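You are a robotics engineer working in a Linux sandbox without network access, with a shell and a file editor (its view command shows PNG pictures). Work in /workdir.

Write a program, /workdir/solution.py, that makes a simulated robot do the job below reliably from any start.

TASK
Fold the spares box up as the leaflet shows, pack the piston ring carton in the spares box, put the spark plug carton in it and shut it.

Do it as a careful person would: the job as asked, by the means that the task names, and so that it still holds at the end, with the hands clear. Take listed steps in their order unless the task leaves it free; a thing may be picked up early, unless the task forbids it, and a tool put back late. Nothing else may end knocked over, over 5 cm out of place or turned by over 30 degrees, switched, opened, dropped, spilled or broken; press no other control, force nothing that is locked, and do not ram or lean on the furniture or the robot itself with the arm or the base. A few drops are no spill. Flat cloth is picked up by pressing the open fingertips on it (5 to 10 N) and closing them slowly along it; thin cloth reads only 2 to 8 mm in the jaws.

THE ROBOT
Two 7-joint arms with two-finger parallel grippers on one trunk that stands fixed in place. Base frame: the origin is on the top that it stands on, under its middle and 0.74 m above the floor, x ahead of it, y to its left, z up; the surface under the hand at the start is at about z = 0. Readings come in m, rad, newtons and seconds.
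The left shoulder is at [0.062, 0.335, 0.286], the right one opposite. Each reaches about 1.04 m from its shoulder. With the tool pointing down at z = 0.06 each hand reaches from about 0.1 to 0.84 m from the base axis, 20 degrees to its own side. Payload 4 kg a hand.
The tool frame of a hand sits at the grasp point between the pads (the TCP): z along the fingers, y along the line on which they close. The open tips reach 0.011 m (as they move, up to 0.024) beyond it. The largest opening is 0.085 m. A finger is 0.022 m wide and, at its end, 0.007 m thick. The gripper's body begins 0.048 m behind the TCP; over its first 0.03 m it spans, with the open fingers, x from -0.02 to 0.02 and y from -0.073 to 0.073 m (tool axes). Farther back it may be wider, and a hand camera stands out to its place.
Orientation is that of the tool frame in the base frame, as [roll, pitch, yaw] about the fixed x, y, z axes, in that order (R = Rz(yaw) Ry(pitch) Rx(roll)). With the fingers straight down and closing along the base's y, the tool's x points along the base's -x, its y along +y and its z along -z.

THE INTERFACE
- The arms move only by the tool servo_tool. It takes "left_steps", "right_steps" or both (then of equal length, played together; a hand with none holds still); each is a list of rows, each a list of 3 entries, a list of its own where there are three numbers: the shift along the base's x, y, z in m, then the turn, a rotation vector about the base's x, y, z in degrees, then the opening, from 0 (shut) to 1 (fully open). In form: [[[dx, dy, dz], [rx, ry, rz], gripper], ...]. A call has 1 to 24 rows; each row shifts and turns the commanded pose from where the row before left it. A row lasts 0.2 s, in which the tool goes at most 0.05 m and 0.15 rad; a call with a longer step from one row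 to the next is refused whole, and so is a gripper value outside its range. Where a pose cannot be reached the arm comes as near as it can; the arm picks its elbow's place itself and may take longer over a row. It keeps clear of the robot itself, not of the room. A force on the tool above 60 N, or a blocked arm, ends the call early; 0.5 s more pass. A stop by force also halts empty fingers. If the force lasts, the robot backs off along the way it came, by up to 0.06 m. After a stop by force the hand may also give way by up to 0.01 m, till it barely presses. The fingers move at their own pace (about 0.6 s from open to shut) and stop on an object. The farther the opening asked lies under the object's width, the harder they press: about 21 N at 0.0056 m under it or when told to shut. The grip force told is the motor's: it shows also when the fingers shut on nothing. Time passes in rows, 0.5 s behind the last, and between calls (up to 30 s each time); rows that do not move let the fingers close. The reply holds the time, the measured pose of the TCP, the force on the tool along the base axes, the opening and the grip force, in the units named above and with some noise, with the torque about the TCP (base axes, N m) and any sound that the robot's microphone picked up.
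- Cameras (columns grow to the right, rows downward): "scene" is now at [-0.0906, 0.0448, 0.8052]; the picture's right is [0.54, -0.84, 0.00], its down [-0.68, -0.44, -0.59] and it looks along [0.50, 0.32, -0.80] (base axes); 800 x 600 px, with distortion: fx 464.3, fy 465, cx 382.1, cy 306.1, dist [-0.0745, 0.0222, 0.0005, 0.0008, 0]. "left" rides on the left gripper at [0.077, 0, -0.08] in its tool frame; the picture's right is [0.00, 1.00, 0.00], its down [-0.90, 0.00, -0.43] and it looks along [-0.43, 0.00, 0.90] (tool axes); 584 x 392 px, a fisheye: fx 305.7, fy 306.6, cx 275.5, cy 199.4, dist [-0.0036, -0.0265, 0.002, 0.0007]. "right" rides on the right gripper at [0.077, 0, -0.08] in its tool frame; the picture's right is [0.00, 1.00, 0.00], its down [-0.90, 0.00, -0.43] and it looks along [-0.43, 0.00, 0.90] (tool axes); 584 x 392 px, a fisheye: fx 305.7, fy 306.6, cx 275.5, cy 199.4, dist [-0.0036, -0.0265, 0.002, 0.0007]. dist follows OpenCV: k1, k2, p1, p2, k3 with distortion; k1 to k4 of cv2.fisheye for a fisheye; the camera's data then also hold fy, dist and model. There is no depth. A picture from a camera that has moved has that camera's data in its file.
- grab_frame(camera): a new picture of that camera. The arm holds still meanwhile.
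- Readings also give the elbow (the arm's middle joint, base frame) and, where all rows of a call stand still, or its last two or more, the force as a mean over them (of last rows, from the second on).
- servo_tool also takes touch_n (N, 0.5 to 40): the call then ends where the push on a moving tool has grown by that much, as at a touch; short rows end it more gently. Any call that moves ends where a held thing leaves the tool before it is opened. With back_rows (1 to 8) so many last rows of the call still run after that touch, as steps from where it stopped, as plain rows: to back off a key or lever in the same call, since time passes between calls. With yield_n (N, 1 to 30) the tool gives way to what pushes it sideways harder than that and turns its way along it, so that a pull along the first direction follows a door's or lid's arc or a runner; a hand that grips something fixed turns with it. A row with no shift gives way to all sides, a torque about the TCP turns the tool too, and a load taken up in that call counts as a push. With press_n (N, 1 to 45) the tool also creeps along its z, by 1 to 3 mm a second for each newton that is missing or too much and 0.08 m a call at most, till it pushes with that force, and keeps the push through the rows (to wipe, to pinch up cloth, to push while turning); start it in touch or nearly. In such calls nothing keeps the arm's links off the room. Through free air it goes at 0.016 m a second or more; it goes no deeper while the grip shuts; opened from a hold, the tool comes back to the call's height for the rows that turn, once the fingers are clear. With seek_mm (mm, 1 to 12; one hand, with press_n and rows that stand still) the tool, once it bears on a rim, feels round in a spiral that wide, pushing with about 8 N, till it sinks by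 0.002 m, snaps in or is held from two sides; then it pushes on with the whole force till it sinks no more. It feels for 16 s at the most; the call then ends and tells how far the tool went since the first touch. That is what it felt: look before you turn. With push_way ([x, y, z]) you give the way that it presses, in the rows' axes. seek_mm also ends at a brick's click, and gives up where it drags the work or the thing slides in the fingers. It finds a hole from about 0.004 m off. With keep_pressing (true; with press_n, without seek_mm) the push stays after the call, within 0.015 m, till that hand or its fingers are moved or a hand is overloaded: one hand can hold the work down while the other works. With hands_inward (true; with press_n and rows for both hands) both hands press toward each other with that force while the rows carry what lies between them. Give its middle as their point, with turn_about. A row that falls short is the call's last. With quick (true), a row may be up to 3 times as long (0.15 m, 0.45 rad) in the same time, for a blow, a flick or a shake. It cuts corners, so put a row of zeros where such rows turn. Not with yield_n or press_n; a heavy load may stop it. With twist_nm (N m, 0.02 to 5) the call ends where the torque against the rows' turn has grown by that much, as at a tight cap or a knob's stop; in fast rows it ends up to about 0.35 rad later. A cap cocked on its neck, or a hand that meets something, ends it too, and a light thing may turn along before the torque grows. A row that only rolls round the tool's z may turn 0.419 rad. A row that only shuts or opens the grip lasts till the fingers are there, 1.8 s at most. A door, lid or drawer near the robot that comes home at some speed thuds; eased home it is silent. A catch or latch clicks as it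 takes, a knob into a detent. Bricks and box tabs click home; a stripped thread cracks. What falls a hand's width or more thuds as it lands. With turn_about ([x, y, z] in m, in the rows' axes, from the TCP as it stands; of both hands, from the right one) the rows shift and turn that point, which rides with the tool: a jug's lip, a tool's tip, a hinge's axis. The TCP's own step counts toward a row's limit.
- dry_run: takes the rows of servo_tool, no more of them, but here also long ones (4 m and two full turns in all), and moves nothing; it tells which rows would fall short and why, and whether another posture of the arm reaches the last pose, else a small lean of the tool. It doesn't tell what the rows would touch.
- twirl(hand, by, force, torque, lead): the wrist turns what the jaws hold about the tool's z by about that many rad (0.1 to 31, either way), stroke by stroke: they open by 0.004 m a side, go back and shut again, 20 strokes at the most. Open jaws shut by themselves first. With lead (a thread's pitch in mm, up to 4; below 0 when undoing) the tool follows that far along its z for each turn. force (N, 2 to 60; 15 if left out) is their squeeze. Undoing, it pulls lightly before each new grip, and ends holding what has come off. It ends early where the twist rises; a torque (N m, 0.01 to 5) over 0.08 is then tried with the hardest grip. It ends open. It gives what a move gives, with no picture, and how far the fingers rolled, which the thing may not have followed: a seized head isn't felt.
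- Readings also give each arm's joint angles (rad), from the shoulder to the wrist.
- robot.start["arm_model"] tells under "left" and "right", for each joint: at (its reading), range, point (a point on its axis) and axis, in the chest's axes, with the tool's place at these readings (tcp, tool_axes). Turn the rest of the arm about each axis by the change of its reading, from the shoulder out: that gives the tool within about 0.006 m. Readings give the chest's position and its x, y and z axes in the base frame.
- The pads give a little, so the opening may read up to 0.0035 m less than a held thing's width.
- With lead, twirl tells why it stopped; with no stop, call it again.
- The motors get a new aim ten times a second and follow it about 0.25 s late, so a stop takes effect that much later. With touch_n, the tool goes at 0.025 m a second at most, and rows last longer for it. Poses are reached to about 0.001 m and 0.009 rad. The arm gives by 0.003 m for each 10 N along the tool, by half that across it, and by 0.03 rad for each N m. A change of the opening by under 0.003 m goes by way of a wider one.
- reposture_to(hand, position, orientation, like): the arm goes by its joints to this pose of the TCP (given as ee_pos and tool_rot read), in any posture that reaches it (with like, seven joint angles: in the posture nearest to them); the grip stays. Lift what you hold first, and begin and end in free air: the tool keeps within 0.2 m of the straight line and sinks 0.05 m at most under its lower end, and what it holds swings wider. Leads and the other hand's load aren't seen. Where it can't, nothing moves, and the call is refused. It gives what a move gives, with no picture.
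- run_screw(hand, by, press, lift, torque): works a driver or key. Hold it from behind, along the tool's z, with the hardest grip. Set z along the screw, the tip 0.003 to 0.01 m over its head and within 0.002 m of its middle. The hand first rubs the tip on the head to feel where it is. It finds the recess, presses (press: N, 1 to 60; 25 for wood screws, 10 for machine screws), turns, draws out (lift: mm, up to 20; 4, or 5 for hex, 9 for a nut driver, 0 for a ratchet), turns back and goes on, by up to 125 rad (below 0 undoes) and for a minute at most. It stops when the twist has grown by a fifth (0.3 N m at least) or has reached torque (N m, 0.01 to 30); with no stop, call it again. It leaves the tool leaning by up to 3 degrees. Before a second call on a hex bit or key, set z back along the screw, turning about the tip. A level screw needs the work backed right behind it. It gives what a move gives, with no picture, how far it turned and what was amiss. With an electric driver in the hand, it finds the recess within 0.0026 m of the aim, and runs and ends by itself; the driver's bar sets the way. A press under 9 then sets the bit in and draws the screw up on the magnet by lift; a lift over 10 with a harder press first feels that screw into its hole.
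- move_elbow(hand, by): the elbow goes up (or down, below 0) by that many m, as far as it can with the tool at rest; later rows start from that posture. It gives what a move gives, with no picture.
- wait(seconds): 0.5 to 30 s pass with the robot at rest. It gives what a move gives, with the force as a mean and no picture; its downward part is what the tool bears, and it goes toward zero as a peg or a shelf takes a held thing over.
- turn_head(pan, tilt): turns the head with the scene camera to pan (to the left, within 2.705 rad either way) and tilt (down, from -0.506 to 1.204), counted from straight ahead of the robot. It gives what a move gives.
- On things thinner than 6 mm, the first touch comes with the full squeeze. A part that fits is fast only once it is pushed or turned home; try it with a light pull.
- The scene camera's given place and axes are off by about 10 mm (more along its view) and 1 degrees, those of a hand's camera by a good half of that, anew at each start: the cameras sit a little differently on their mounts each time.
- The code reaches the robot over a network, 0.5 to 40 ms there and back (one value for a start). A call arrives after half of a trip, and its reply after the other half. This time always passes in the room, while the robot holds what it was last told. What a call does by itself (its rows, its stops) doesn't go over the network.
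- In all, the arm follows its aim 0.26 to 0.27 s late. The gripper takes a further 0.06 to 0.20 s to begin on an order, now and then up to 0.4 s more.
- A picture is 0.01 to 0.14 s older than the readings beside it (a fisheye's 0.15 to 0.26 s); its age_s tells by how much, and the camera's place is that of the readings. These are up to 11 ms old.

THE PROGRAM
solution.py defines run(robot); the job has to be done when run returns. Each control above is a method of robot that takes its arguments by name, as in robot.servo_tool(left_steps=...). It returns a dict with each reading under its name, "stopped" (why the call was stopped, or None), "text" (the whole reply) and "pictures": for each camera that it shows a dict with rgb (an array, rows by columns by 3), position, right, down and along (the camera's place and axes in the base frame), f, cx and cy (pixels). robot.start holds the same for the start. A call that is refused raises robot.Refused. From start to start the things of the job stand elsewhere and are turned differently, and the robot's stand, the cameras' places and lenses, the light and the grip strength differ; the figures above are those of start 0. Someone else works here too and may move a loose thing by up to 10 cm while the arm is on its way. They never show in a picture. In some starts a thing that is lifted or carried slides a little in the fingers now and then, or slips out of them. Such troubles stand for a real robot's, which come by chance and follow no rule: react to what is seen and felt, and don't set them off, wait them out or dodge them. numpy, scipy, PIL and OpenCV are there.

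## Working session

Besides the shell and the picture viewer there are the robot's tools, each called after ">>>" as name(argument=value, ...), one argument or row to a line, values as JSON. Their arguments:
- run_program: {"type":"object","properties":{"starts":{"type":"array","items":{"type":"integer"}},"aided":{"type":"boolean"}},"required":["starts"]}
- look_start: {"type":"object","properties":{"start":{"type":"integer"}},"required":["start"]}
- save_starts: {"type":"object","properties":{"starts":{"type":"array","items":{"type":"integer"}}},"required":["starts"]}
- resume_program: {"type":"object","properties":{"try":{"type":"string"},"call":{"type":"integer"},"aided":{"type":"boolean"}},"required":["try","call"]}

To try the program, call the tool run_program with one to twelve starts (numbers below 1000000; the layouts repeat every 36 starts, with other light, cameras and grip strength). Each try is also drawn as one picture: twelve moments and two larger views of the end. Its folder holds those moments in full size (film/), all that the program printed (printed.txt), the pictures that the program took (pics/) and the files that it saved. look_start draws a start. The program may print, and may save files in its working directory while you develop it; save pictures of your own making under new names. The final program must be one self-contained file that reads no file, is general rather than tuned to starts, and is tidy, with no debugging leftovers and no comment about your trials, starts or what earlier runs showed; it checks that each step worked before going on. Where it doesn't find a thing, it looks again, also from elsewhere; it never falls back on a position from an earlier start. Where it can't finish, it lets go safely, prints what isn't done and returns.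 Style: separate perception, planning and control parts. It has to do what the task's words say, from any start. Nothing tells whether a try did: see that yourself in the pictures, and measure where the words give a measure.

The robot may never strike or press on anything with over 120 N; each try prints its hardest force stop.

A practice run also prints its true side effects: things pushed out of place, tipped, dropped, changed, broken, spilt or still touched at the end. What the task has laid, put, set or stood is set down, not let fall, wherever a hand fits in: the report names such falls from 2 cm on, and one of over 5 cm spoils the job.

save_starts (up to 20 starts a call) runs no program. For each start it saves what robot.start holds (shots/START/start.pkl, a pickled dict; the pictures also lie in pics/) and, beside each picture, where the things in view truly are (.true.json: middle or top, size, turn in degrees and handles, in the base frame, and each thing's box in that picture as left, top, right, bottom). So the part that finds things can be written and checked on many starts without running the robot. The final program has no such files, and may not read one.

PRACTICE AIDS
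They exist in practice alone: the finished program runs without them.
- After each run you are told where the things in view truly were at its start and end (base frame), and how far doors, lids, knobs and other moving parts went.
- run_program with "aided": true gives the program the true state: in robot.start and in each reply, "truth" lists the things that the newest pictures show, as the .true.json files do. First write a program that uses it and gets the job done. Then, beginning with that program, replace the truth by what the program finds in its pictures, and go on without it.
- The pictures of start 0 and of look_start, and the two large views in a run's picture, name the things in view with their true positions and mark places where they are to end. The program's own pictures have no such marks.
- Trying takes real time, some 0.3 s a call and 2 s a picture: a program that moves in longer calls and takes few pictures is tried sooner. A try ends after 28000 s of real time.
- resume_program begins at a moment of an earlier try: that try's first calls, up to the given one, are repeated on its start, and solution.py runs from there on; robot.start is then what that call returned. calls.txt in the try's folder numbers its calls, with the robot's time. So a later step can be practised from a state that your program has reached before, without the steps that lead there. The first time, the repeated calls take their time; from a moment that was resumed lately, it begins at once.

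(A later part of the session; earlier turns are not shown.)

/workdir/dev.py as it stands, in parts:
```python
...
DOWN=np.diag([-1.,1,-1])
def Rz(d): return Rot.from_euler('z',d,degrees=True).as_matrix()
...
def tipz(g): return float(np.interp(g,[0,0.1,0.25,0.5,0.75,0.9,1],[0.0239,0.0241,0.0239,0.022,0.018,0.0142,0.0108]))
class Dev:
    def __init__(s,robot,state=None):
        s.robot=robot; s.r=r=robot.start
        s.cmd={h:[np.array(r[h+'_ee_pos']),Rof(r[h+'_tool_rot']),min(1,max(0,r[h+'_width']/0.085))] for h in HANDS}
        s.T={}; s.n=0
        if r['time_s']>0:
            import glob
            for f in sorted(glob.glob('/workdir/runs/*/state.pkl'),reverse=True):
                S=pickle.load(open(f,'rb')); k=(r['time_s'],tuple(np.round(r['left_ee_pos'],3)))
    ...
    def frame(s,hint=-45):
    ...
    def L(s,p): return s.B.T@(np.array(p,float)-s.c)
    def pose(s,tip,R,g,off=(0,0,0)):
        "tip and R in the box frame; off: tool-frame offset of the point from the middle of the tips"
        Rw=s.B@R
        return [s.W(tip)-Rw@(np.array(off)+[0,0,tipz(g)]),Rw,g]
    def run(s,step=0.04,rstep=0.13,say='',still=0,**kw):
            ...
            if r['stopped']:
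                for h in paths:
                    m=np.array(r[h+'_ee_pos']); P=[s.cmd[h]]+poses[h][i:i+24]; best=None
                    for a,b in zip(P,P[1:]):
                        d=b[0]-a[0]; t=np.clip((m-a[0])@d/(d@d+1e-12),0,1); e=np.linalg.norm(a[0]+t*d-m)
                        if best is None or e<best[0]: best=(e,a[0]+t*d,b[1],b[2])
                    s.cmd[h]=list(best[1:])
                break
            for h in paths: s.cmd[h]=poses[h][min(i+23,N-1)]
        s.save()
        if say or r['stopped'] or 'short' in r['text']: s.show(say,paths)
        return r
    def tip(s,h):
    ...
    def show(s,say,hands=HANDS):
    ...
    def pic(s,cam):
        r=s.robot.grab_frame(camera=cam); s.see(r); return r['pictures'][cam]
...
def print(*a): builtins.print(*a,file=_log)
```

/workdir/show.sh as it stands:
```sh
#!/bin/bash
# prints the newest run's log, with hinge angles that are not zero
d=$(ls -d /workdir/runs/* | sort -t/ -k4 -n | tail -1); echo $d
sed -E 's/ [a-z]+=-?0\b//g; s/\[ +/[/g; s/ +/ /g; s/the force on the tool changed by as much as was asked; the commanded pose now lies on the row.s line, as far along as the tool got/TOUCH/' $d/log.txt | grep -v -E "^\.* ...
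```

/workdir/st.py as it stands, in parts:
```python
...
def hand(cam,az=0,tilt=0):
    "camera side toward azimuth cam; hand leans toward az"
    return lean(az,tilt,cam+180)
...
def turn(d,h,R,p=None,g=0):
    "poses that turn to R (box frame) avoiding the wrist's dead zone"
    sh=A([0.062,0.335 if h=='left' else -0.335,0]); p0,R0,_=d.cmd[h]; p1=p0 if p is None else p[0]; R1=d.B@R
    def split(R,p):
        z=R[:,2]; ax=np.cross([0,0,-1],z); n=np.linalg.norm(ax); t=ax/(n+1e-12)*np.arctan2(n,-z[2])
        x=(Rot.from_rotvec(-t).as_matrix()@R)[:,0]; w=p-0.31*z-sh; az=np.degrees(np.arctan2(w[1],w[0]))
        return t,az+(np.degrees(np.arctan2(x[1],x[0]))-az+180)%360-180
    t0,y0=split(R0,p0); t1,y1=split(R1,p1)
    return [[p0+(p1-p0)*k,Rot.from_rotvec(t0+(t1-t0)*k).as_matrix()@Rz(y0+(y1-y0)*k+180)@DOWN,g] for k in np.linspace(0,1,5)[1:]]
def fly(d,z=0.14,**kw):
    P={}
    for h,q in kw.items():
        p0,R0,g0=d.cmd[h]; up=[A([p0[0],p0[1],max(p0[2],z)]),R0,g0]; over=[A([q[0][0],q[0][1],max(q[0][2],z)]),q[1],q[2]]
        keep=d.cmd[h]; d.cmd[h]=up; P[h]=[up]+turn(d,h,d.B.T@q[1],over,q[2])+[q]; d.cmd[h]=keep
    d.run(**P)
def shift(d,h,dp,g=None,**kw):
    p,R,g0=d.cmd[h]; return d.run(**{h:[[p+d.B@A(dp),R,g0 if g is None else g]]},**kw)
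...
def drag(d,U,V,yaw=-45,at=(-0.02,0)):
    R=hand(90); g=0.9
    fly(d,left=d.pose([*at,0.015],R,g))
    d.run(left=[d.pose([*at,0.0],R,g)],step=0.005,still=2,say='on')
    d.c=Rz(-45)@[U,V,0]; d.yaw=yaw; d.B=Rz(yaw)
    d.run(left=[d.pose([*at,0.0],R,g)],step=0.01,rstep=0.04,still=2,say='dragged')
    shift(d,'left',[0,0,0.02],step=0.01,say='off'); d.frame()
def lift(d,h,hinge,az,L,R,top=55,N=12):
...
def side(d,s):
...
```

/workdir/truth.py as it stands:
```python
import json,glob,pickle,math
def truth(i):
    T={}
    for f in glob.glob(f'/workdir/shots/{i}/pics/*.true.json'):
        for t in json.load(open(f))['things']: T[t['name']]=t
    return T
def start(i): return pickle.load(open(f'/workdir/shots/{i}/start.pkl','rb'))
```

```bash
cd /workdir; cat > kin.py <<'E'
import numpy as np
from scipy.spatial.transform import Rotation as Rot
def rodr(a,t):
    K=np.array([[0,-a[2],a[1]],[a[2],0,-a[0]],[-a[1],a[0],0]]); return np.eye(3)+np.sin(t)*K+(1-np.cos(t))*K@K
class Chain:
    def __init__(s,start,h):
        m=start['arm_model'][h]; s.o=np.array(start['chest position']); s.at=np.array(m['at']); s.lo,s.hi=np.array(m['range']).T
        s.pt=np.array(m['point'])+s.o; s.ax=np.array(m['axis']); s.ax/=np.linalg.norm(s.ax,axis=1)[:,None]
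        s.tcp=np.array(m['tcp'])+s.o; s.R=Rot.from_matrix(np.array(m['tool_axes']).T).as_matrix()
    def fk(s,q):
        R=np.eye(3); t=np.zeros(3); P=[];X=[]
        for p,a,dq in zip(s.pt,s.ax,q-s.at):
            P.append(R@p+t); X.append(R@a); Q=rodr(a,dq); t=t+R@(p-Q@p); R=R@Q
        return R@s.tcp+t,R@s.R,np.array(P),np.array(X)
    def ik(s,p,R,q,pref=None,it=80):
        q=np.array(q,float)
        for k in range(it):
            x,Rx,P,X=s.fk(q); e=np.r_[p-x,0.3*Rot.from_matrix(R@Rx.T).as_rotvec()]
            J=np.vstack([np.cross(X,x-P).T,0.3*X.T]); Ji=J.T@np.linalg.inv(J@J.T+1e-4*np.eye(6))
            dq=Ji@e
            if pref is not None and k<it-10: dq+=0.3*(np.eye(7)-Ji@J)@((pref[0]-q)*pref[1])
            q=np.clip(q+dq*min(1,0.3/(np.abs(dq).max()+1e-9)),s.lo,s.hi)
        return q,np.linalg.norm(e)
E
python3 - <<'E'
from kin import *
from truth import *
np.set_printoptions(precision=2,suppress=True,linewidth=200)
for i in range(36):
    s=start(i); print(i,np.array(s['left_ee_pos']),np.array(s['left_joint angles']),np.array(s['right_ee_pos']),np.array(s['right_joint angles']),np.degrees([s['left_tool_rot'][2],s['right_tool_rot'][2]]).round())
s=start(0)
for h in('left','right'):
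    c=Chain(s,h); x,R,P,X=c.fk(np.zeros(7)); print(h,x,R,P,X,sep='\n')
E
```

```text
0 [0.4  0.48 0.29] [ 0.35  0.24  0.96  1.73 -0.21  1.27 -2.48] [ 0.52 -0.45  0.28] [ 0.28  0.51  0.87  1.44 -0.39  1.38 -2.54] [-180.  180.]
1 [0.42 0.63 0.32] [-0.42  0.38  0.43  1.36 -0.16  1.43 -2.3 ] [0.45 0.09 0.29] [ 0.83  0.66  0.02  0.97 -0.01  1.51  2.33] [ 180. -180.]
2 [0.42 0.64 0.32] [-0.52  0.41  0.3   1.3  -0.12  1.45 -2.33] [ 0.52 -0.45  0.25] [ 0.3   0.54  0.91  1.5  -0.43  1.31 -2.49] [-180. -180.]
3 [0.43 0.59 0.33] [-0.22  0.36  0.58  1.38 -0.2   1.46 -2.35] [0.37 0.04 0.25] [ 0.88  0.46  0.03  1.46 -0.01  1.22  2.3 ] [ 180. -180.]
4 [ 0.54 -0.05  0.31] [ 0.59  0.82 -0.27  0.63  0.2   1.71  2.39] [ 0.41 -0.63  0.27] [-0.56  0.4   0.21  1.49 -0.09  1.26 -2.36] [-180. -180.]
5 [0.47 0.59 0.25] [-0.29  0.47  0.42  1.45 -0.2   1.26 -2.41] [0.37 0.04 0.31] [ 0.87  0.42  0.01  1.3  -0.01  1.42  2.29] [180. 180.]
6 [0.48 0.58 0.28] [-0.13  0.5   0.68  1.39 -0.31  1.36 -2.33] [ 0.51 -0.47  0.28] [ 0.25  0.51  0.89  1.43 -0.39  1.39 -2.49] [180. 180.]
7 [0.4  0.48 0.28] [ 0.16  0.21  0.71  1.75 -0.15  1.23 -2.56] [0.38 0.03 0.29] [ 0.85  0.41  0.    1.37 -0.    1.36  2.3 ] [ 180. -180.]
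8 [0.42 0.63 0.29] [-0.54  0.39  0.24  1.44 -0.09  1.32 -2.36] [ 0.52 -0.45  0.24] [ 0.27  0.54  0.85  1.52 -0.42  1.26 -2.51] [180. 180.]
9 [0.38 0.43 0.32] [ 0.55  0.1   0.97  1.76 -0.09  1.32 -2.71] [ 0.51 -0.49  0.27] [ 0.17  0.5   0.81  1.46 -0.36  1.34 -2.48] [-180.  180.]
10 [0.35 0.52 0.34] [-0.15  0.09  0.47  1.66 -0.04  1.4  -2.52] [0.38 0.02 0.34] [ 0.85  0.39  0.02  1.27 -0.01  1.48  2.31] [ 180. -180.]
11 [0.51 0.53 0.25] [-0.06  0.51  0.58  1.45 -0.28  1.27 -2.48] [ 0.51 -0.47  0.24] [ 0.22  0.54  0.83  1.52 -0.41  1.26 -2.48] [-180. -180.]
12 [0.48 0.52 0.25] [ 0.    0.45  0.66  1.55 -0.29  1.24 -2.44] [0.38 0.   0.27] [ 0.81  0.39 -0.    1.5   0.    1.25  2.33] [180. 180.]
13 [0.53 0.51 0.27] [ 0.08  0.56  0.78  1.34 -0.39  1.39 -2.45] [ 0.51 -0.48  0.27] [ 0.17  0.5   0.81  1.45 -0.36  1.35 -2.48] [ 180. -180.]
14 [0.46 0.4  0.24] [ 0.61  0.46  1.15  1.77 -0.45  1.21 -2.47] [ 0.38 -0.47  0.33] [ 0.32  0.11  0.82  1.7  -0.08  1.37 -2.63] [180. 180.]
15 [0.46 0.6  0.27] [-0.35  0.46  0.4   1.4  -0.18  1.32 -2.39] [ 0.52 -0.45  0.33] [ 0.27  0.48  0.88  1.31 -0.36  1.52 -2.57] [-180.  180.]
16 [0.39 0.57 0.34] [-0.35  0.25  0.38  1.47 -0.09  1.44 -2.41] [ 0.52 -0.46  0.29] [ 0.08  0.44  0.57  1.41 -0.24  1.35 -2.64] [-180.  180.]
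17 [0.46 0.48 0.31] [ 0.23  0.35  0.85  1.52 -0.27  1.39 -2.5 ] [ 0.51 -0.48  0.3 ] [ 0.21  0.49  0.86  1.39 -0.37  1.43 -2.5 ] [-180. -180.]
18 [0.5  0.52 0.29] [-0.06  0.45  0.55  1.39 -0.23  1.37 -2.53] [ 0.52 -0.45  0.26] [ 0.22  0.5   0.76  1.49 -0.35  1.29 -2.57] [-180.  180.]
19 [0.45 0.6  0.24] [-0.4   0.46  0.33  1.5  -0.15  1.21 -2.39] [ 0.52 -0.45  0.23] [ 0.19  0.51  0.7   1.53 -0.34  1.23 -2.58] [-180. -180.]
20 [0.48 0.52 0.31] [ 0.04  0.39  0.7   1.42 -0.25  1.42 -2.48] [ 0.52 -0.46  0.28] [ 0.24  0.49  0.84  1.42 -0.37  1.38 -2.54] [180. 180.]
21 [0.42 0.64 0.29] [-0.58  0.41  0.2   1.4  -0.08  1.35 -2.35] [ 0.52 -0.45  0.26] [ 0.27  0.52  0.84  1.49 -0.39  1.31 -2.53] [-180.  180.]
22 [0.46 0.6  0.28] [-0.31  0.45  0.44  1.42 -0.19  1.32 -2.38] [ 0.52 -0.45  0.28] [ 0.26  0.5   0.84  1.44 -0.37  1.37 -2.55] [ 180. -180.]
23 [0.43 0.46 0.27] [ 0.18  0.26  0.66  1.72 -0.17  1.22 -2.62] [ 0.52 -0.45  0.32] [ 0.1   0.43  0.57  1.33 -0.23  1.45 -2.68] [-180.  180.]
24 [0.4  0.62 0.34] [-0.47  0.32  0.34  1.37 -0.11  1.47 -2.33] [ 0.52 -0.45  0.32] [ 0.28  0.49  0.9   1.34 -0.38  1.49 -2.55] [-180. -180.]
25 [0.45 0.59 0.27] [-0.34  0.41  0.39  1.48 -0.16  1.28 -2.4 ] [ 0.52 -0.45  0.31] [ 0.27  0.49  0.87  1.37 -0.37  1.45 -2.56] [180. 180.]
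26 [0.41 0.59 0.33] [-0.4   0.31  0.35  1.41 -0.11  1.44 -2.39] [0.37 0.04 0.29] [ 0.9   0.44  0.05  1.33 -0.02  1.37  2.29] [-180.  180.]
27 [0.36 0.51 0.33] [-0.01  0.11  0.61  1.68 -0.06  1.38 -2.52] [0.38 0.01 0.31] [ 0.81  0.37  0.    1.39 -0.    1.38  2.33] [-180. -180.]
28 [0.48 0.61 0.27] [-0.3   0.51  0.5   1.35 -0.24  1.34 -2.35] [ 0.51 -0.47  0.29] [ 0.22  0.49  0.85  1.4  -0.37  1.41 -2.51] [-180. -180.]
29 [0.45 0.44 0.26] [ 0.53  0.42  1.14  1.73 -0.4   1.25 -2.43] [0.37 0.05 0.29] [ 0.92  0.45  0.07  1.33 -0.03  1.37  2.29] [-180. -180.]
30 [0.48 0.53 0.27] [ 0.    0.45  0.68  1.48 -0.29  1.32 -2.44] [0.38 0.02 0.27] [ 0.83  0.42 -0.01  1.44  0.01  1.28  2.3 ] [180. 180.]
31 [0.47 0.42 0.3 ] [ 0.64  0.5   1.33  1.6  -0.49  1.43 -2.41] [ 0.51 -0.49  0.27] [ 0.16  0.5   0.8   1.46 -0.36  1.33 -2.47] [-180. -180.]
32 [0.46 0.48 0.25] [ 0.13  0.39  0.68  1.66 -0.26  1.19 -2.52] [0.37 0.07 0.26] [ 0.93  0.51  0.02  1.34 -0.01  1.3   2.24] [180. 180.]
33 [0.46 0.54 0.3 ] [-0.05  0.4   0.65  1.47 -0.24  1.36 -2.43] [ 0.52 -0.45  0.3 ] [ 0.25  0.48  0.83  1.39 -0.35  1.42 -2.57] [-180.  180.]
34 [0.46 0.54 0.32] [-0.12  0.36  0.56  1.41 -0.19  1.43 -2.47] [ 0.52 -0.45  0.28] [ 0.27  0.5   0.85  1.44 -0.38  1.37 -2.54] [-180. -180.]
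35 [0.38 0.49 0.32] [ 0.2   0.16  0.79  1.7  -0.12  1.33 -2.52] [0.38 0.01 0.29] [ 0.83  0.39  0.    1.41 -0.    1.34  2.32] [-180.  180.]
left
[0.06 0.33 1.33]
[[-1.  0.  0.]
 [-0. -1.  0.]
 [ 0.  0.  1.]]
[[0.06 0.33 0.16]
 [0.06 0.34 0.29]
 [0.06 0.34 0.5 ]
 [0.06 0.34 0.71]
 [0.06 0.33 0.91]
 [0.06 0.33 1.02]
 [0.06 0.33 1.19]]
[[ 0.  0. -1.]
 [ 0.  1.  0.]
 [ 0.  0.  1.]
 [-0.  1. -0.]
 [ 0.  0.  1.]
 [-0.  1. -0.]
 [ 0.  0.  1.]]
right
[ 0.06 -0.33  1.33]
[[-1. -0. -0.]
 [ 0. -1.  0.]
 [-0.  0.  1.]]
[[ 0.06 -0.33  0.16]
 [ 0.06 -0.34  0.29]
 [ 0.06 -0.34  0.5 ]
 [ 0.06 -0.34  0.71]
 [ 0.06 -0.33  0.91]
 [ 0.06 -0.33  1.02]
 [ 0.06 -0.33  1.19]]
[[ 0.  0.  1.]
 [ 0.  1.  0.]
 [ 0. -0. -1.]
 [ 0.  1. -0.]
 [ 0. -0. -1.]
 [ 0.  1. -0.]
 [ 0. -0. -1.]]
```

```bash
cd /workdir; python3 - <<'E'
s=open('st.py').read()
s=s.replace("""    def split(R,p):""","""    def split(R,p,near=0):""")
s=s.replace("return t,az+(np.degrees(np.arctan2(x[1],x[0]))-az+180)%360-180","return t,az+near+(np.degrees(np.arctan2(x[1],x[0]))-az-near+180)%360-180")
s=s.replace("t0,y0=split(R0,p0);","q7=np.degrees(d.r[h+'_joint angles'][6]); t0,y0=split(R0,p0,-q7 if h=='left' else q7);")
s=s.replace("""    d.run(left=[d.pose([*at,0.0],R,g)],step=0.005,still=2,say='on')""","""    d.run(left=[d.pose([*at,-0.005],R,g)],step=0.005,still=2,say='on')""")
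s=s.replace("""    d.run(left=[d.pose([*at,0.0],R,g)],step=0.01,rstep=0.04,still=2,say='dragged')
    shift(d,'left',[0,0,0.02]""","""    d.run(left=[d.pose([*at,-0.005],R,g)],step=0.005,rstep=0.02,still=2,say='dragged')
    shift(d,'left',[0,0,0.03]""")
s=s.replace("    d.run(**P)\n","    d.run(**P); print('  q',*[(h[0],np.round(d.r[h+'_joint angles'],1).tolist()) for h in kw])\n")
open('st.py','w').write(s)
s=open('dev.py').read()
s=s.replace("            for h in paths: s.cmd[h]=poses[h][min(i+23,N-1)]\n","""            for h in paths: s.cmd[h]=poses[h][min(i+23,N-1)]
            if 'short by' in r['text']:
                s.show('SHORT '+say,paths); print(r['left_joint angles'],r['right_joint angles']); raise Stop()
""")
s=s.replace("class Dev:","class Stop(Exception): pass\nclass Dev:")
open('dev.py','w').write(s)
E
cat > solution.py <<'E'
import sys; sys.path.insert(0,'/workdir')
from st import *
def run(robot):
    d=Dev(robot); d.frame()
    R=hand(90)
    fly(d,left=d.pose([-0.04,0.145,0.01],hand(0),0))
    for z in(0.0005,0.0015):
        v=d.L(d.T['spares box']['centre'])[1]+0.1375+0.007
        d.run(left=[d.pose([-0.04,v+0.003,z],hand(0),0)],step=0.004,still=2,say='down')
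        for k in range(4): shift(d,'left',[0,-0.003,0],still=2,say='push')
        shift(d,'left',[0,0.004,0.005])
    d.frame()
    drag(d,0.09,0.52)
    d.run(left=[d.pose([-0.05,0.16,0.15],hand(90),0)])
    p,R,g=d.cmd['right']; fly(d,right=[p+[0,0,0.06],Rz(-90)@DOWN,0])
    fly(d,right=d.pose([0.35,-0.15,0.3],hand(90),0))
    fly(d,right=d.pose([0.25,-0.05,0.2],hand(90,-90,20),0))
    side(d,1)
    fly(d,right=d.pose([0.15,-0.1,0.15],hand(45,-90,10),0),left=d.pose([-0.03,0.16,0.15],hand(0),0))
    side(d,-1)
    d.pic('left'); d.pic('scene')
E
```

```text
(no output)
```

>>> run_program(
  starts=[6],
  aided=true,
)

```text
start 6: the program ran to its end; ended at 115 s after 62 calls; force stops 0; side effects: spares box is still touched; picture: runs/011_start6/film.png
truly, at the start (base frame, m): spares box middle [0.374, 0.335, 0.002], turned 32.0 degrees; piston ring carton middle [0.608, 0.21, 0.009], turned -104.0 degrees; spares box inside top [0.373, 0.337, 0.003], turned 32.0 degrees; spark plug carton middle [0.576, 0.074, 0.011], turned -136.0 degrees; bottle cap middle [0.587, -0.615, 0.194], turned 135.0 degrees; solvent bottle middle [0.587, -0.615, 0.099], turned 135.0 degrees; spares box right back ear middle [0.418, 0.477, 0.002], turned to 0.0 degrees (shut 90.0, open 0.0); spares box right lid wing middle [0.358, 0.552, 0.002], turned to 0.0 degrees (shut 90.0, open 0.0); spares box right side middle [0.469, 0.395, 0.002], turned to -0.0 degrees (shut 90.0, open 0.0); wash pan middle [0.75, -0.453, 0.051], turned 135.0 degrees; spares box lid middle [0.274, 0.496, 0.002], turned to -0.0 degrees (shut 90.0, open 0.0); spares box back wall middle [0.322, 0.418, 0.002], turned to -0.0 degrees (shut 90.0, open 0.0); spares box lid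 flap middle [0.227, 0.57, 0.002], turned to 0.0 degrees (shut 90.0, open 0.0); spares box right front ear middle [0.521, 0.312, 0.002], turned to -0.0 degrees (shut 90.0, open 0.0); spares box left lid wing middle [0.186, 0.445, 0.002], turned to 0.0 degrees (shut 90.0, open 0.0); spares box front wall middle [0.426, 0.253, 0.002], turned to -0.0 degrees (shut 90.0, open 0.0)
truly, at the end (base frame, m): spares box middle [0.395, 0.312, 0.002], turned 33.0 degrees; spares box inside top [0.395, 0.313, 0.003], turned 33.0 degrees; spark plug carton middle [0.576, 0.074, 0.011], turned -136.0 degrees; spares box left side middle [0.301, 0.251, 0.002], turned to 0.0 degrees (shut 90.0, open 0.0); spares box right side middle [0.489, 0.373, 0.006], turned to 9.9 degrees (shut 90.0, open 0.0); spares box front wall middle [0.448, 0.23, 0.002], turned to 0.4 degrees (shut 90.0, open 0.0); spares box back wall middle [0.343, 0.393, 0.002], turned to 0.1 degrees (shut 90.0, open 0.0); spares box left back ear middle [0.249, 0.332, 0.002], turned to 0.5 degrees (shut 90.0, open 0.0); spares box left front ear middle [0.355, 0.169, 0.002], turned to 0.2 degrees (shut 90.0, open 0.0); spares box right front ear middle [0.542, 0.291, 0.006], turned to 0.3 degrees (shut 90.0, open 0.0); spares box right back ear middle [0.436, 0.454, 0.006], turned to 0.6 degrees (shut 90.0, open 0.0); spares box wall top middle [0.464, 0.206, 0.002], turned to -0.0 degrees (shut 90.0, open 0.0); spares box inner wall middle [0.48, 0.182, 0.002], turned to 0.0 degrees (shut 90.0, open 0.0); spares box lid middle [0.292, 0.471, 0.002], turned to -0.1 degrees (shut 90.0, open 0.0); spares box left lid wing middle [0.206, 0.418, 0.002], turned to 0.1 degrees (shut 90.0, open 0.0); box leaflet middle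 [0.211, 0.059, 0.133], turned 136.0 degrees
truly, parts that move: spares box right back ear turns from 90 (shut) to 0 (open) degrees: 0 at the start, 0 to 0.7 on the way, 0.6 at the end; spares box right lid wing turns from 90 (shut) to 0 (open) degrees: 0 at the start, 0 to 0 on the way, 0 at the end; spares box right side turns from 90 (shut) to 0 (open) degrees: -0 at the start, -0 to 25.7 on the way, 9.9 at the end; spares box lid turns from 90 (shut) to 0 (open) degrees: -0 at the start, -0.1 to -0 on the way, -0.1 at the end; spares box back wall turns from 90 (shut) to 0 (open) degrees: -0 at the start, -0 to 0.1 on the way, 0.1 at the end; spares box lid flap turns from 90 (shut) to 0 (open) degrees: 0 at the start, 0 to 0 on the way, 0 at the end; spares box right front ear turns from 90 (shut) to 0 (open) degrees: -0 at the start, -0 to 0.3 on the way, 0.3 at the end; spares box left lid wing turns from 90 (shut) to 0 (open) degrees: 0 at the start, 0 to 0.1 on the way, 0.1 at the end
```

```bash
cd /workdir; ./show.sh | cut -c1-330
```

```text
/workdir/runs/011_start6
 q ('l', [-0.4, 0.7, -0.3, 1.9, 0.3, 0.6, 1.0])
down t=9.8 l:tip[-38.6 146.8 0.5] e[1.4 -0.6 0. ] F[0.1 0.3 -0.2] w0 box[0. -0. 2.] y0 t0 | 
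push t=10.9 l:tip[-39.5 143.7 0.3] e[0.5 -0.7 -0.2] F[0.1 0.1 -0. ] w0 box[0. -0. 2.] y0 t0 | 
push t=12.1 l:tip[-39.1 140.9 0.2] e[0.9 -0.5 -0.3] F[0.1 0.2 -0.1] w0 box[0. -2. 2.] y0 t0 | 
push t=13.2 l:tip[-38.6 138.7 -0. ] e[1.4 0.3 -0.5] F[-0.1 0.4 -0.1] w0 box[-0. -5. 2.] y0 t0 | 
push t=14.3 l:tip[-39.3 135.5 0.1] e[0.7 0.1 -0.4] F[-0.2 0. 0.1] w0 box[-0. -8. 2.] y0 t0 | 
down t=16.4 l:tip[-38.6 138.7 1.2] e[1.4 -0.7 -0.3] F[-0.2 0.1 0. ] w0 box[-0. -8. 2.] y0 t0 | 
push t=17.5 l:tip[-38.2 136.3 0.8] e[1.8 -0.1 -0.7] F[0. -0. 0.1] w0 box[-0. -8. 2.] y0 t0 | 
push t=18.6 l:tip[-38.1 133.9 1.1] e[1.9 0.5 -0.4] F[-0.3 0.1 0.8] w0 box[-1. -9. 2.] y0 t0 | 
push t=19.7 l:tip[-38.5 131.9 2.6] e[1.5 1.5 1.1] F[0.1 1.5 2.4] w0 box[0. -10. 2.] y0 t0 | 
push t=20.9 l:tip[-38.9 128.8 2.5] e[1. 1.3 1. ] F[0.1 2.3 3.6] w0 box[-0. -13. 2.] y0 t0 | 
 q ('l', [-0.1, 0.5, 0.0, 2.4, -0.0, 0.2, -0.5])
on t=28.7 l:tip[-19.5 -0.5 2.5] e[0.5 -0.6 6.8] F[-1.2 -2.5 20.3] w78 box[0. -1. 2.] y0 t0 | 
dragged t=32.1 l:tip[-31.7 -6.7 3.5] e[0.7 -1.9 7.8] F[-1.4 -0.1 0.6] w78 box[-31. -19. 2.] y-12 t0 | ls=1 rbe=1 stopped in row 15 (left hand): the held thing left the tool; the commanded pose is now the measured one
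off t=33.2 l:tip[-30.7 -6.2 32.2] e[1.7 -1.3 7.2] F[-0.4 -0.2 -0.3] w77 box[-31. -19. 2.] y-12 t0 | ls=1 rbe=1 
 q ('r', [-0.4, 0.4, -0.1, 1.2, 0.1, 1.5, 1.8])
 q ('r', [0.5, 0.4, -0.2, 1.3, 0.1, 1.5, -0.1])
 q ('r', [0.7, 0.5, -0.1, 1.6, 0.2, 0.8, -0.4])
 q ('r', [1.4, 0.9, 0.3, 1.5, 0.5, 0.4, -1.1]) ('l', [-0.3, 0.6, -0.3, 1.7, 0.2, 0.8, 0.9])
press t=62.1 r:tip[0.8 -30.7 8.5] e[-2.7 4.2 16.6] F[1.8 -1. 22.2] w0 box[-0. -0. 2.] y0 t0 | ls=1 rbe=1 
down t=65.5 l:tip[1.9 151. 0.1] e[2. -0.9 6.8] F[0.2 0.3 0.4] w0 box[-0. -0. 2.] y0 t0 | ls=1 rbe=1 
in t=67.2 l:tip[1.2 143. 1.2] e[1.3 1.8 7.9] F[-1.7 5.5 -0.3] w0 box[-0. -0. 2.] y0 t0 | ls=1 rbe=1 rs=1 
more t=68.5 l:tip[0.9 142.7 1.7] e[1. 5. 8.4] F[-0.7 8.4 -0. ] w0 box[-0. -0. 2.] y0 t0 | ls=1 rbe=1 rs=2 
more t=69.7 l:tip[1. 142.2 1.7] e[1.1 6.4 8.9] F[-0.8 10.8 0. ] w0 box[-0. -0. 2.] y0 t0 | ls=1 rbe=1 rs=2 
arc15 t=71.6 l:tip[1.3 137.6 21.8] e[0.4 4.3 8.5] F[-1.7 8.5 -0.5] w0 box[-0. -0. 2.] y0 t0 | ls=1 rbe=1 rs=26 
arc t=74.1 l:tip[3.7 112.9 46.2] e[2.8 -1.4 6.4] F[0.1 -0.1 0.2] w0 box[-0. -0. 2.] y0 t0 | ls=1 rbe=1 rs=10 
off t=75.7 l:tip[2.9 149.3 11. ] e[2. -1.4 6. ] F[0.6 -0.2 0.2] w0 box[-0. -0. 2.] y0 t0 | ls=1 rbe=1 rs=10 
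s90 t=78.2 l:tip[1.4 93.7 49.3] e[1.4 -1.6 6.6] F[0.2 -0.4 0.1] w0 box[-0. -0. 2.] y0 t0 | ls=1 rbe=1 rs=10 
s140 t=80.5 l:tip[1.1 60.5 35.9] e[1.1 -2. 7.7] F[0. -0.2 -0.1] w0 box[-0. -0. 2.] y0 t0 | ls=1 rbe=1 rs=10 
back t=81.8 l:tip[2.4 114.8 44.6] e[2.5 -1.3 7.5] F[0.3 -0.1 0.3] w0 box[-0. -0. 2.] y0 t0 | ls=1 rbe=1 rs=10 
 q ('r', [1.1, 0.6, 0.1, 1.5, -0.0, 0.9, -1.2]) ('l', [-0.4, 0.5, -0.3, 1.7, 0.2, 1.0, 1.0])
 q ('l', [-0.3, 0.7, -0.3, 1.8, 0.1, 0.9, 1.0]) ('r', [1.3, 0.9, 0.3, 1.2, -0.2, 1.1, -2.1])
press t=94.0 l:tip[0.9 29.3 2.9] e[1.9 1.1 17. ] F[-0.9 -2.2 23.9] w0 box[0. -2. 2.] y0 t0 | ls=1 rbe=1 rs=10 
down t=97.4 r:tip[0.3 -152.3 0.1] e[0.3 -0.8 -1. ] F[0.1 0.2 0. ] w0 box[0. -2. 2.] y0 t0 | ls=1 rbe=1 rs=10 
in t=99.1 r:tip[0.2 -141.7 2.6] e[0.2 -1.2 1.5] F[0.2 -1.4 3. ] w0 box[0. -2. 2.] y0 t0 | rbe=1 rs=10 
more t=100.5 r:tip[-0.8 -137.6 2.7] e[-0.8 -2.1 3. ] F[0.8 -3.7 6.8] w0 box[0. -2. 2.] y0 t0 | rbe=1 rs=10 
more t=101.8 r:tip[-1.5 -133. 2.8] e[-1.5 -2. 4.6] F[0.9 -4.8 8.5] w0 box[0. -2. 2.] y0 t0 | rbe=1 rs=10 
more t=103.1 r:tip[-1.8 -129.6 2.7] e[-1.8 -2.6 6.1] F[0.5 -6.6 11.2] w0 box[0. -2. 2.] y0 t0 | rbe=1 rs=10 
arc15 t=105.0 r:tip[-1.4 -125.4 14.2] e[0.4 -0.9 0.4] F[-0.2 0.1 0.3] w0 box[0. -2. 2.] y0 t0 | rbe=1 rs=10 
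arc t=107.6 r:tip[-1.3 -105.2 41.6] e[0.5 -1.3 -0.1] F[0.2 0.2 0.1] w0 box[0. -2. 2.] y0 t0 | rbe=1 rs=10 
off t=109.1 r:tip[-1.4 -137.9 4.4] e[0.4 -0.2 -0.6] F[-0. 0.7 0. ] w0 box[0. -2. 2.] y0 t0 | rbe=1 rs=10 
s90 t=111.6 r:tip[1. -96.1 43.3] e[1.1 -1.1 0.6] F[0. 0.1 0.1] w0 box[0. -2. 2.] y0 t0 | rbe=1 rs=10 
s140 t=114.0 r:tip[-0.6 -62.8 28.8] e[-0.5 -0.8 0.5] F[0.3 0.3 -0.3] w0 box[0. -2. 2.] y0 t0 | rbe=1 rs=10 
back t=115.4 r:tip[-0.2 -116.9 36.8] e[-0.2 -1.1 -0.3] F[1. 0.1 -0.1] w0 box[0. -2. 2.] y0 t0 | rbe=1 rs=10 
```

```bash
cd /workdir && ls && cat dev.py
```

```text
__pycache__
cam.py
dev.py
kin.py
mont.py
pics
runs
shots
show.sh
solution.py
st.py
start0
truth.py
v
import numpy as np, time, os, pickle
from scipy.spatial.transform import Rotation as Rot
np.set_printoptions(precision=4,suppress=True,linewidth=200)
def Rof(rpy): return Rot.from_euler('xyz',rpy).as_matrix()
DOWN=np.diag([-1.,1,-1])
def Rz(d): return Rot.from_euler('z',d,degrees=True).as_matrix()
def Ry(d): return Rot.from_euler('y',d,degrees=True).as_matrix()
def Rx(d): return Rot.from_euler('x',d,degrees=True).as_matrix()
def angles(r):
    return ' '.join('%s=%.0f'%(''.join(w[0] for w in t['name'].split()[2:])+('l' if t['name'].endswith('lid') else ''),t['now']) for t in sorted(r.get('truth',[]),key=lambda t:t['name']) if t['name'].startswith('spares box') and 'now' in t)
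HANDS=('left','right')
def tipz(g): return float(np.interp(g,[0,0.1,0.25,0.5,0.75,0.9,1],[0.0239,0.0241,0.0239,0.022,0.018,0.0142,0.0108]))
class Stop(Exception): pass
class Dev:
    def __init__(s,robot,state=None):
        s.robot=robot; s.r=r=robot.start
        s.cmd={h:[np.array(r[h+'_ee_pos']),Rof(r[h+'_tool_rot']),min(1,max(0,r[h+'_width']/0.085))] for h in HANDS}
        s.T={}; s.n=0
        if r['time_s']>0:
            import glob
            for f in sorted(glob.glob('/workdir/runs/*/state.pkl'),reverse=True):
                S=pickle.load(open(f,'rb')); k=(r['time_s'],tuple(np.round(r['left_ee_pos'],3)))
                if k in S: s.__dict__.update(S[k]); print('resumed from',f); break
            else: print('no state')
        s.S={}
        s.see(r)
    def save(s):
        import copy
        s.S[(s.r['time_s'],tuple(np.round(s.r['left_ee_pos'],3)))]=copy.deepcopy({k:v for k,v in s.__dict__.items() if k not in('robot','r','S')})
        pickle.dump(s.S,open('state.pkl','wb'))
    def see(s,r):
        for t in r.get('truth',[]): s.T[t['name']]=t
    def frame(s,hint=-45):
        s.frame0(hint)
        P={'right side':(0,.0864),'left side':(0,-.0864),'front wall':(.0715,0),'back wall':(-.0716,0)}
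        A=[(0,0)];Bq=[s.c[:2]]
        T={t['name']:t for t in s.r['truth']}
        for n,p in P.items():
            if 'spares box '+n in T: A.append(p);Bq.append(T['spares box '+n]['pivot'][:2])
        A=np.array(A,float);Bq=np.array(Bq)
        s.c[:2]=Bq.mean(0)-s.B[:2,:2]@A.mean(0)
    def frame0(s,hint):
        b=s.T['spares box']; yaw=b['yaw']-90
        yaw=(yaw-hint+90)%180-90+hint
        s.c=np.array([*b['centre'][:2],0]); s.yaw=yaw; s.B=Rz(yaw)
    def W(s,p): return s.c+s.B@np.array(p,float)
    def L(s,p): return s.B.T@(np.array(p,float)-s.c)
    def pose(s,tip,R,g,off=(0,0,0)):
        "tip and R in the box frame; off: tool-frame offset of the point from the middle of the tips"
        Rw=s.B@R
        return [s.W(tip)-Rw@(np.array(off)+[0,0,tipz(g)]),Rw,g]
    def run(s,step=0.04,rstep=0.13,say='',still=0,**kw):
        paths={h:kw.pop(h) for h in HANDS if h in kw}
        rows={h:[] for h in paths}; poses={h:[] for h in paths}
        cur={h:s.cmd[h] for h in paths}
        for k in range(max(len(p) for p in paths.values())):
            seg={}; n=1
            for h,p in paths.items():
                q=p[min(k,len(p)-1)]; dp=q[0]-cur[h][0]; rv=Rot.from_matrix(q[1]@cur[h][1].T).as_rotvec()
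                seg[h]=(dp,rv,q); n=max(n,int(np.ceil(max(np.linalg.norm(dp)/step,np.linalg.norm(rv)/rstep)-1e-6)))
            for h,(dp,rv,q) in seg.items():
                for i in range(n):
                    g=cur[h][2]+(q[2]-cur[h][2])*(i+1)/n
                    rows[h].append([list(dp/n),list(np.degrees(rv/n)),float(min(1,max(0,g)))])
                    poses[h].append([cur[h][0]+dp*(i+1)/n,Rot.from_rotvec(rv*(i+1)/n).as_matrix()@cur[h][1],g])
                cur[h]=q
        for h in paths:
            rows[h]+=[[[0,0,0],[0,0,0],float(cur[h][2])]]*still; poses[h]+=[cur[h]]*still
        N=len(rows[h])
        for i in range(0,N,24):
            r=s.robot.servo_tool(**{h+'_steps':rows[h][i:i+24] for h in paths},**kw)
            s.r=r; s.see(r)
            if r['stopped']:
                for h in paths:
                    m=np.array(r[h+'_ee_pos']); P=[s.cmd[h]]+poses[h][i:i+24]; best=None
                    for a,b in zip(P,P[1:]):
                        d=b[0]-a[0]; t=np.clip((m-a[0])@d/(d@d+1e-12),0,1); e=np.linalg.norm(a[0]+t*d-m)
                        if best is None or e<best[0]: best=(e,a[0]+t*d,b[1],b[2])
                    s.cmd[h]=list(best[1:])
                break
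            for h in paths: s.cmd[h]=poses[h][min(i+23,N-1)]
            if 'short by' in r['text']:
                s.show('SHORT '+say,paths); print(r['left_joint angles'],r['right_joint angles']); raise Stop()
        s.save()
        if say or r['stopped'] or 'short' in r['text']: s.show(say,paths)
        return r
    def tip(s,h):
        r=s.r; return s.L(np.array(r[h+'_ee_pos'])+Rof(r[h+'_tool_rot'])[:,2]*tipz(r[h+'_width']/0.085))
    def show(s,say,hands=HANDS):
        r=s.r; o=f"{say} t={r['time_s']}"
        for h in hands:
            e=s.B.T@(np.array(r[h+'_ee_pos'])-s.cmd[h][0]); F=s.B.T@np.array(r.get(h+'_mean force',r[h+'_force']))
            o+=f" {h[0]}:tip{np.round(s.tip(h)*1000,1)} e{np.round(e*1000,1)} F{np.round(F,1)} w{r[h+'_width']*1000:.0f}"
        T={t['name']:t for t in r.get('truth',[])}
        if 'spares box' in T:
            b=T['spares box']; o+=f" box{np.round(s.L(b['centre'])*1000)} y{(b['yaw']-s.yaw)%180-90:.0f} t{b['tilt']}"
        o+=' | '+angles(r)
        extra=[l for l in r['text'].split('\n') if not l.startswith(('time_s','left_','right_','chest','head','left joints','right joints'))]
        print(o,' '.join(extra)[:260])
    def pic(s,cam):
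        r=s.robot.grab_frame(camera=cam); s.see(r); return r['pictures'][cam]
def lean(az,tilt,yaw):
    "hand leans by tilt toward azimuth az; camera side points to yaw+180"
    return Rz(az)@Ry(tilt)@Rz(yaw-az)@DOWN
import builtins
_log=open('log.txt','a',buffering=1)
def print(*a): builtins.print(*a,file=_log)
```

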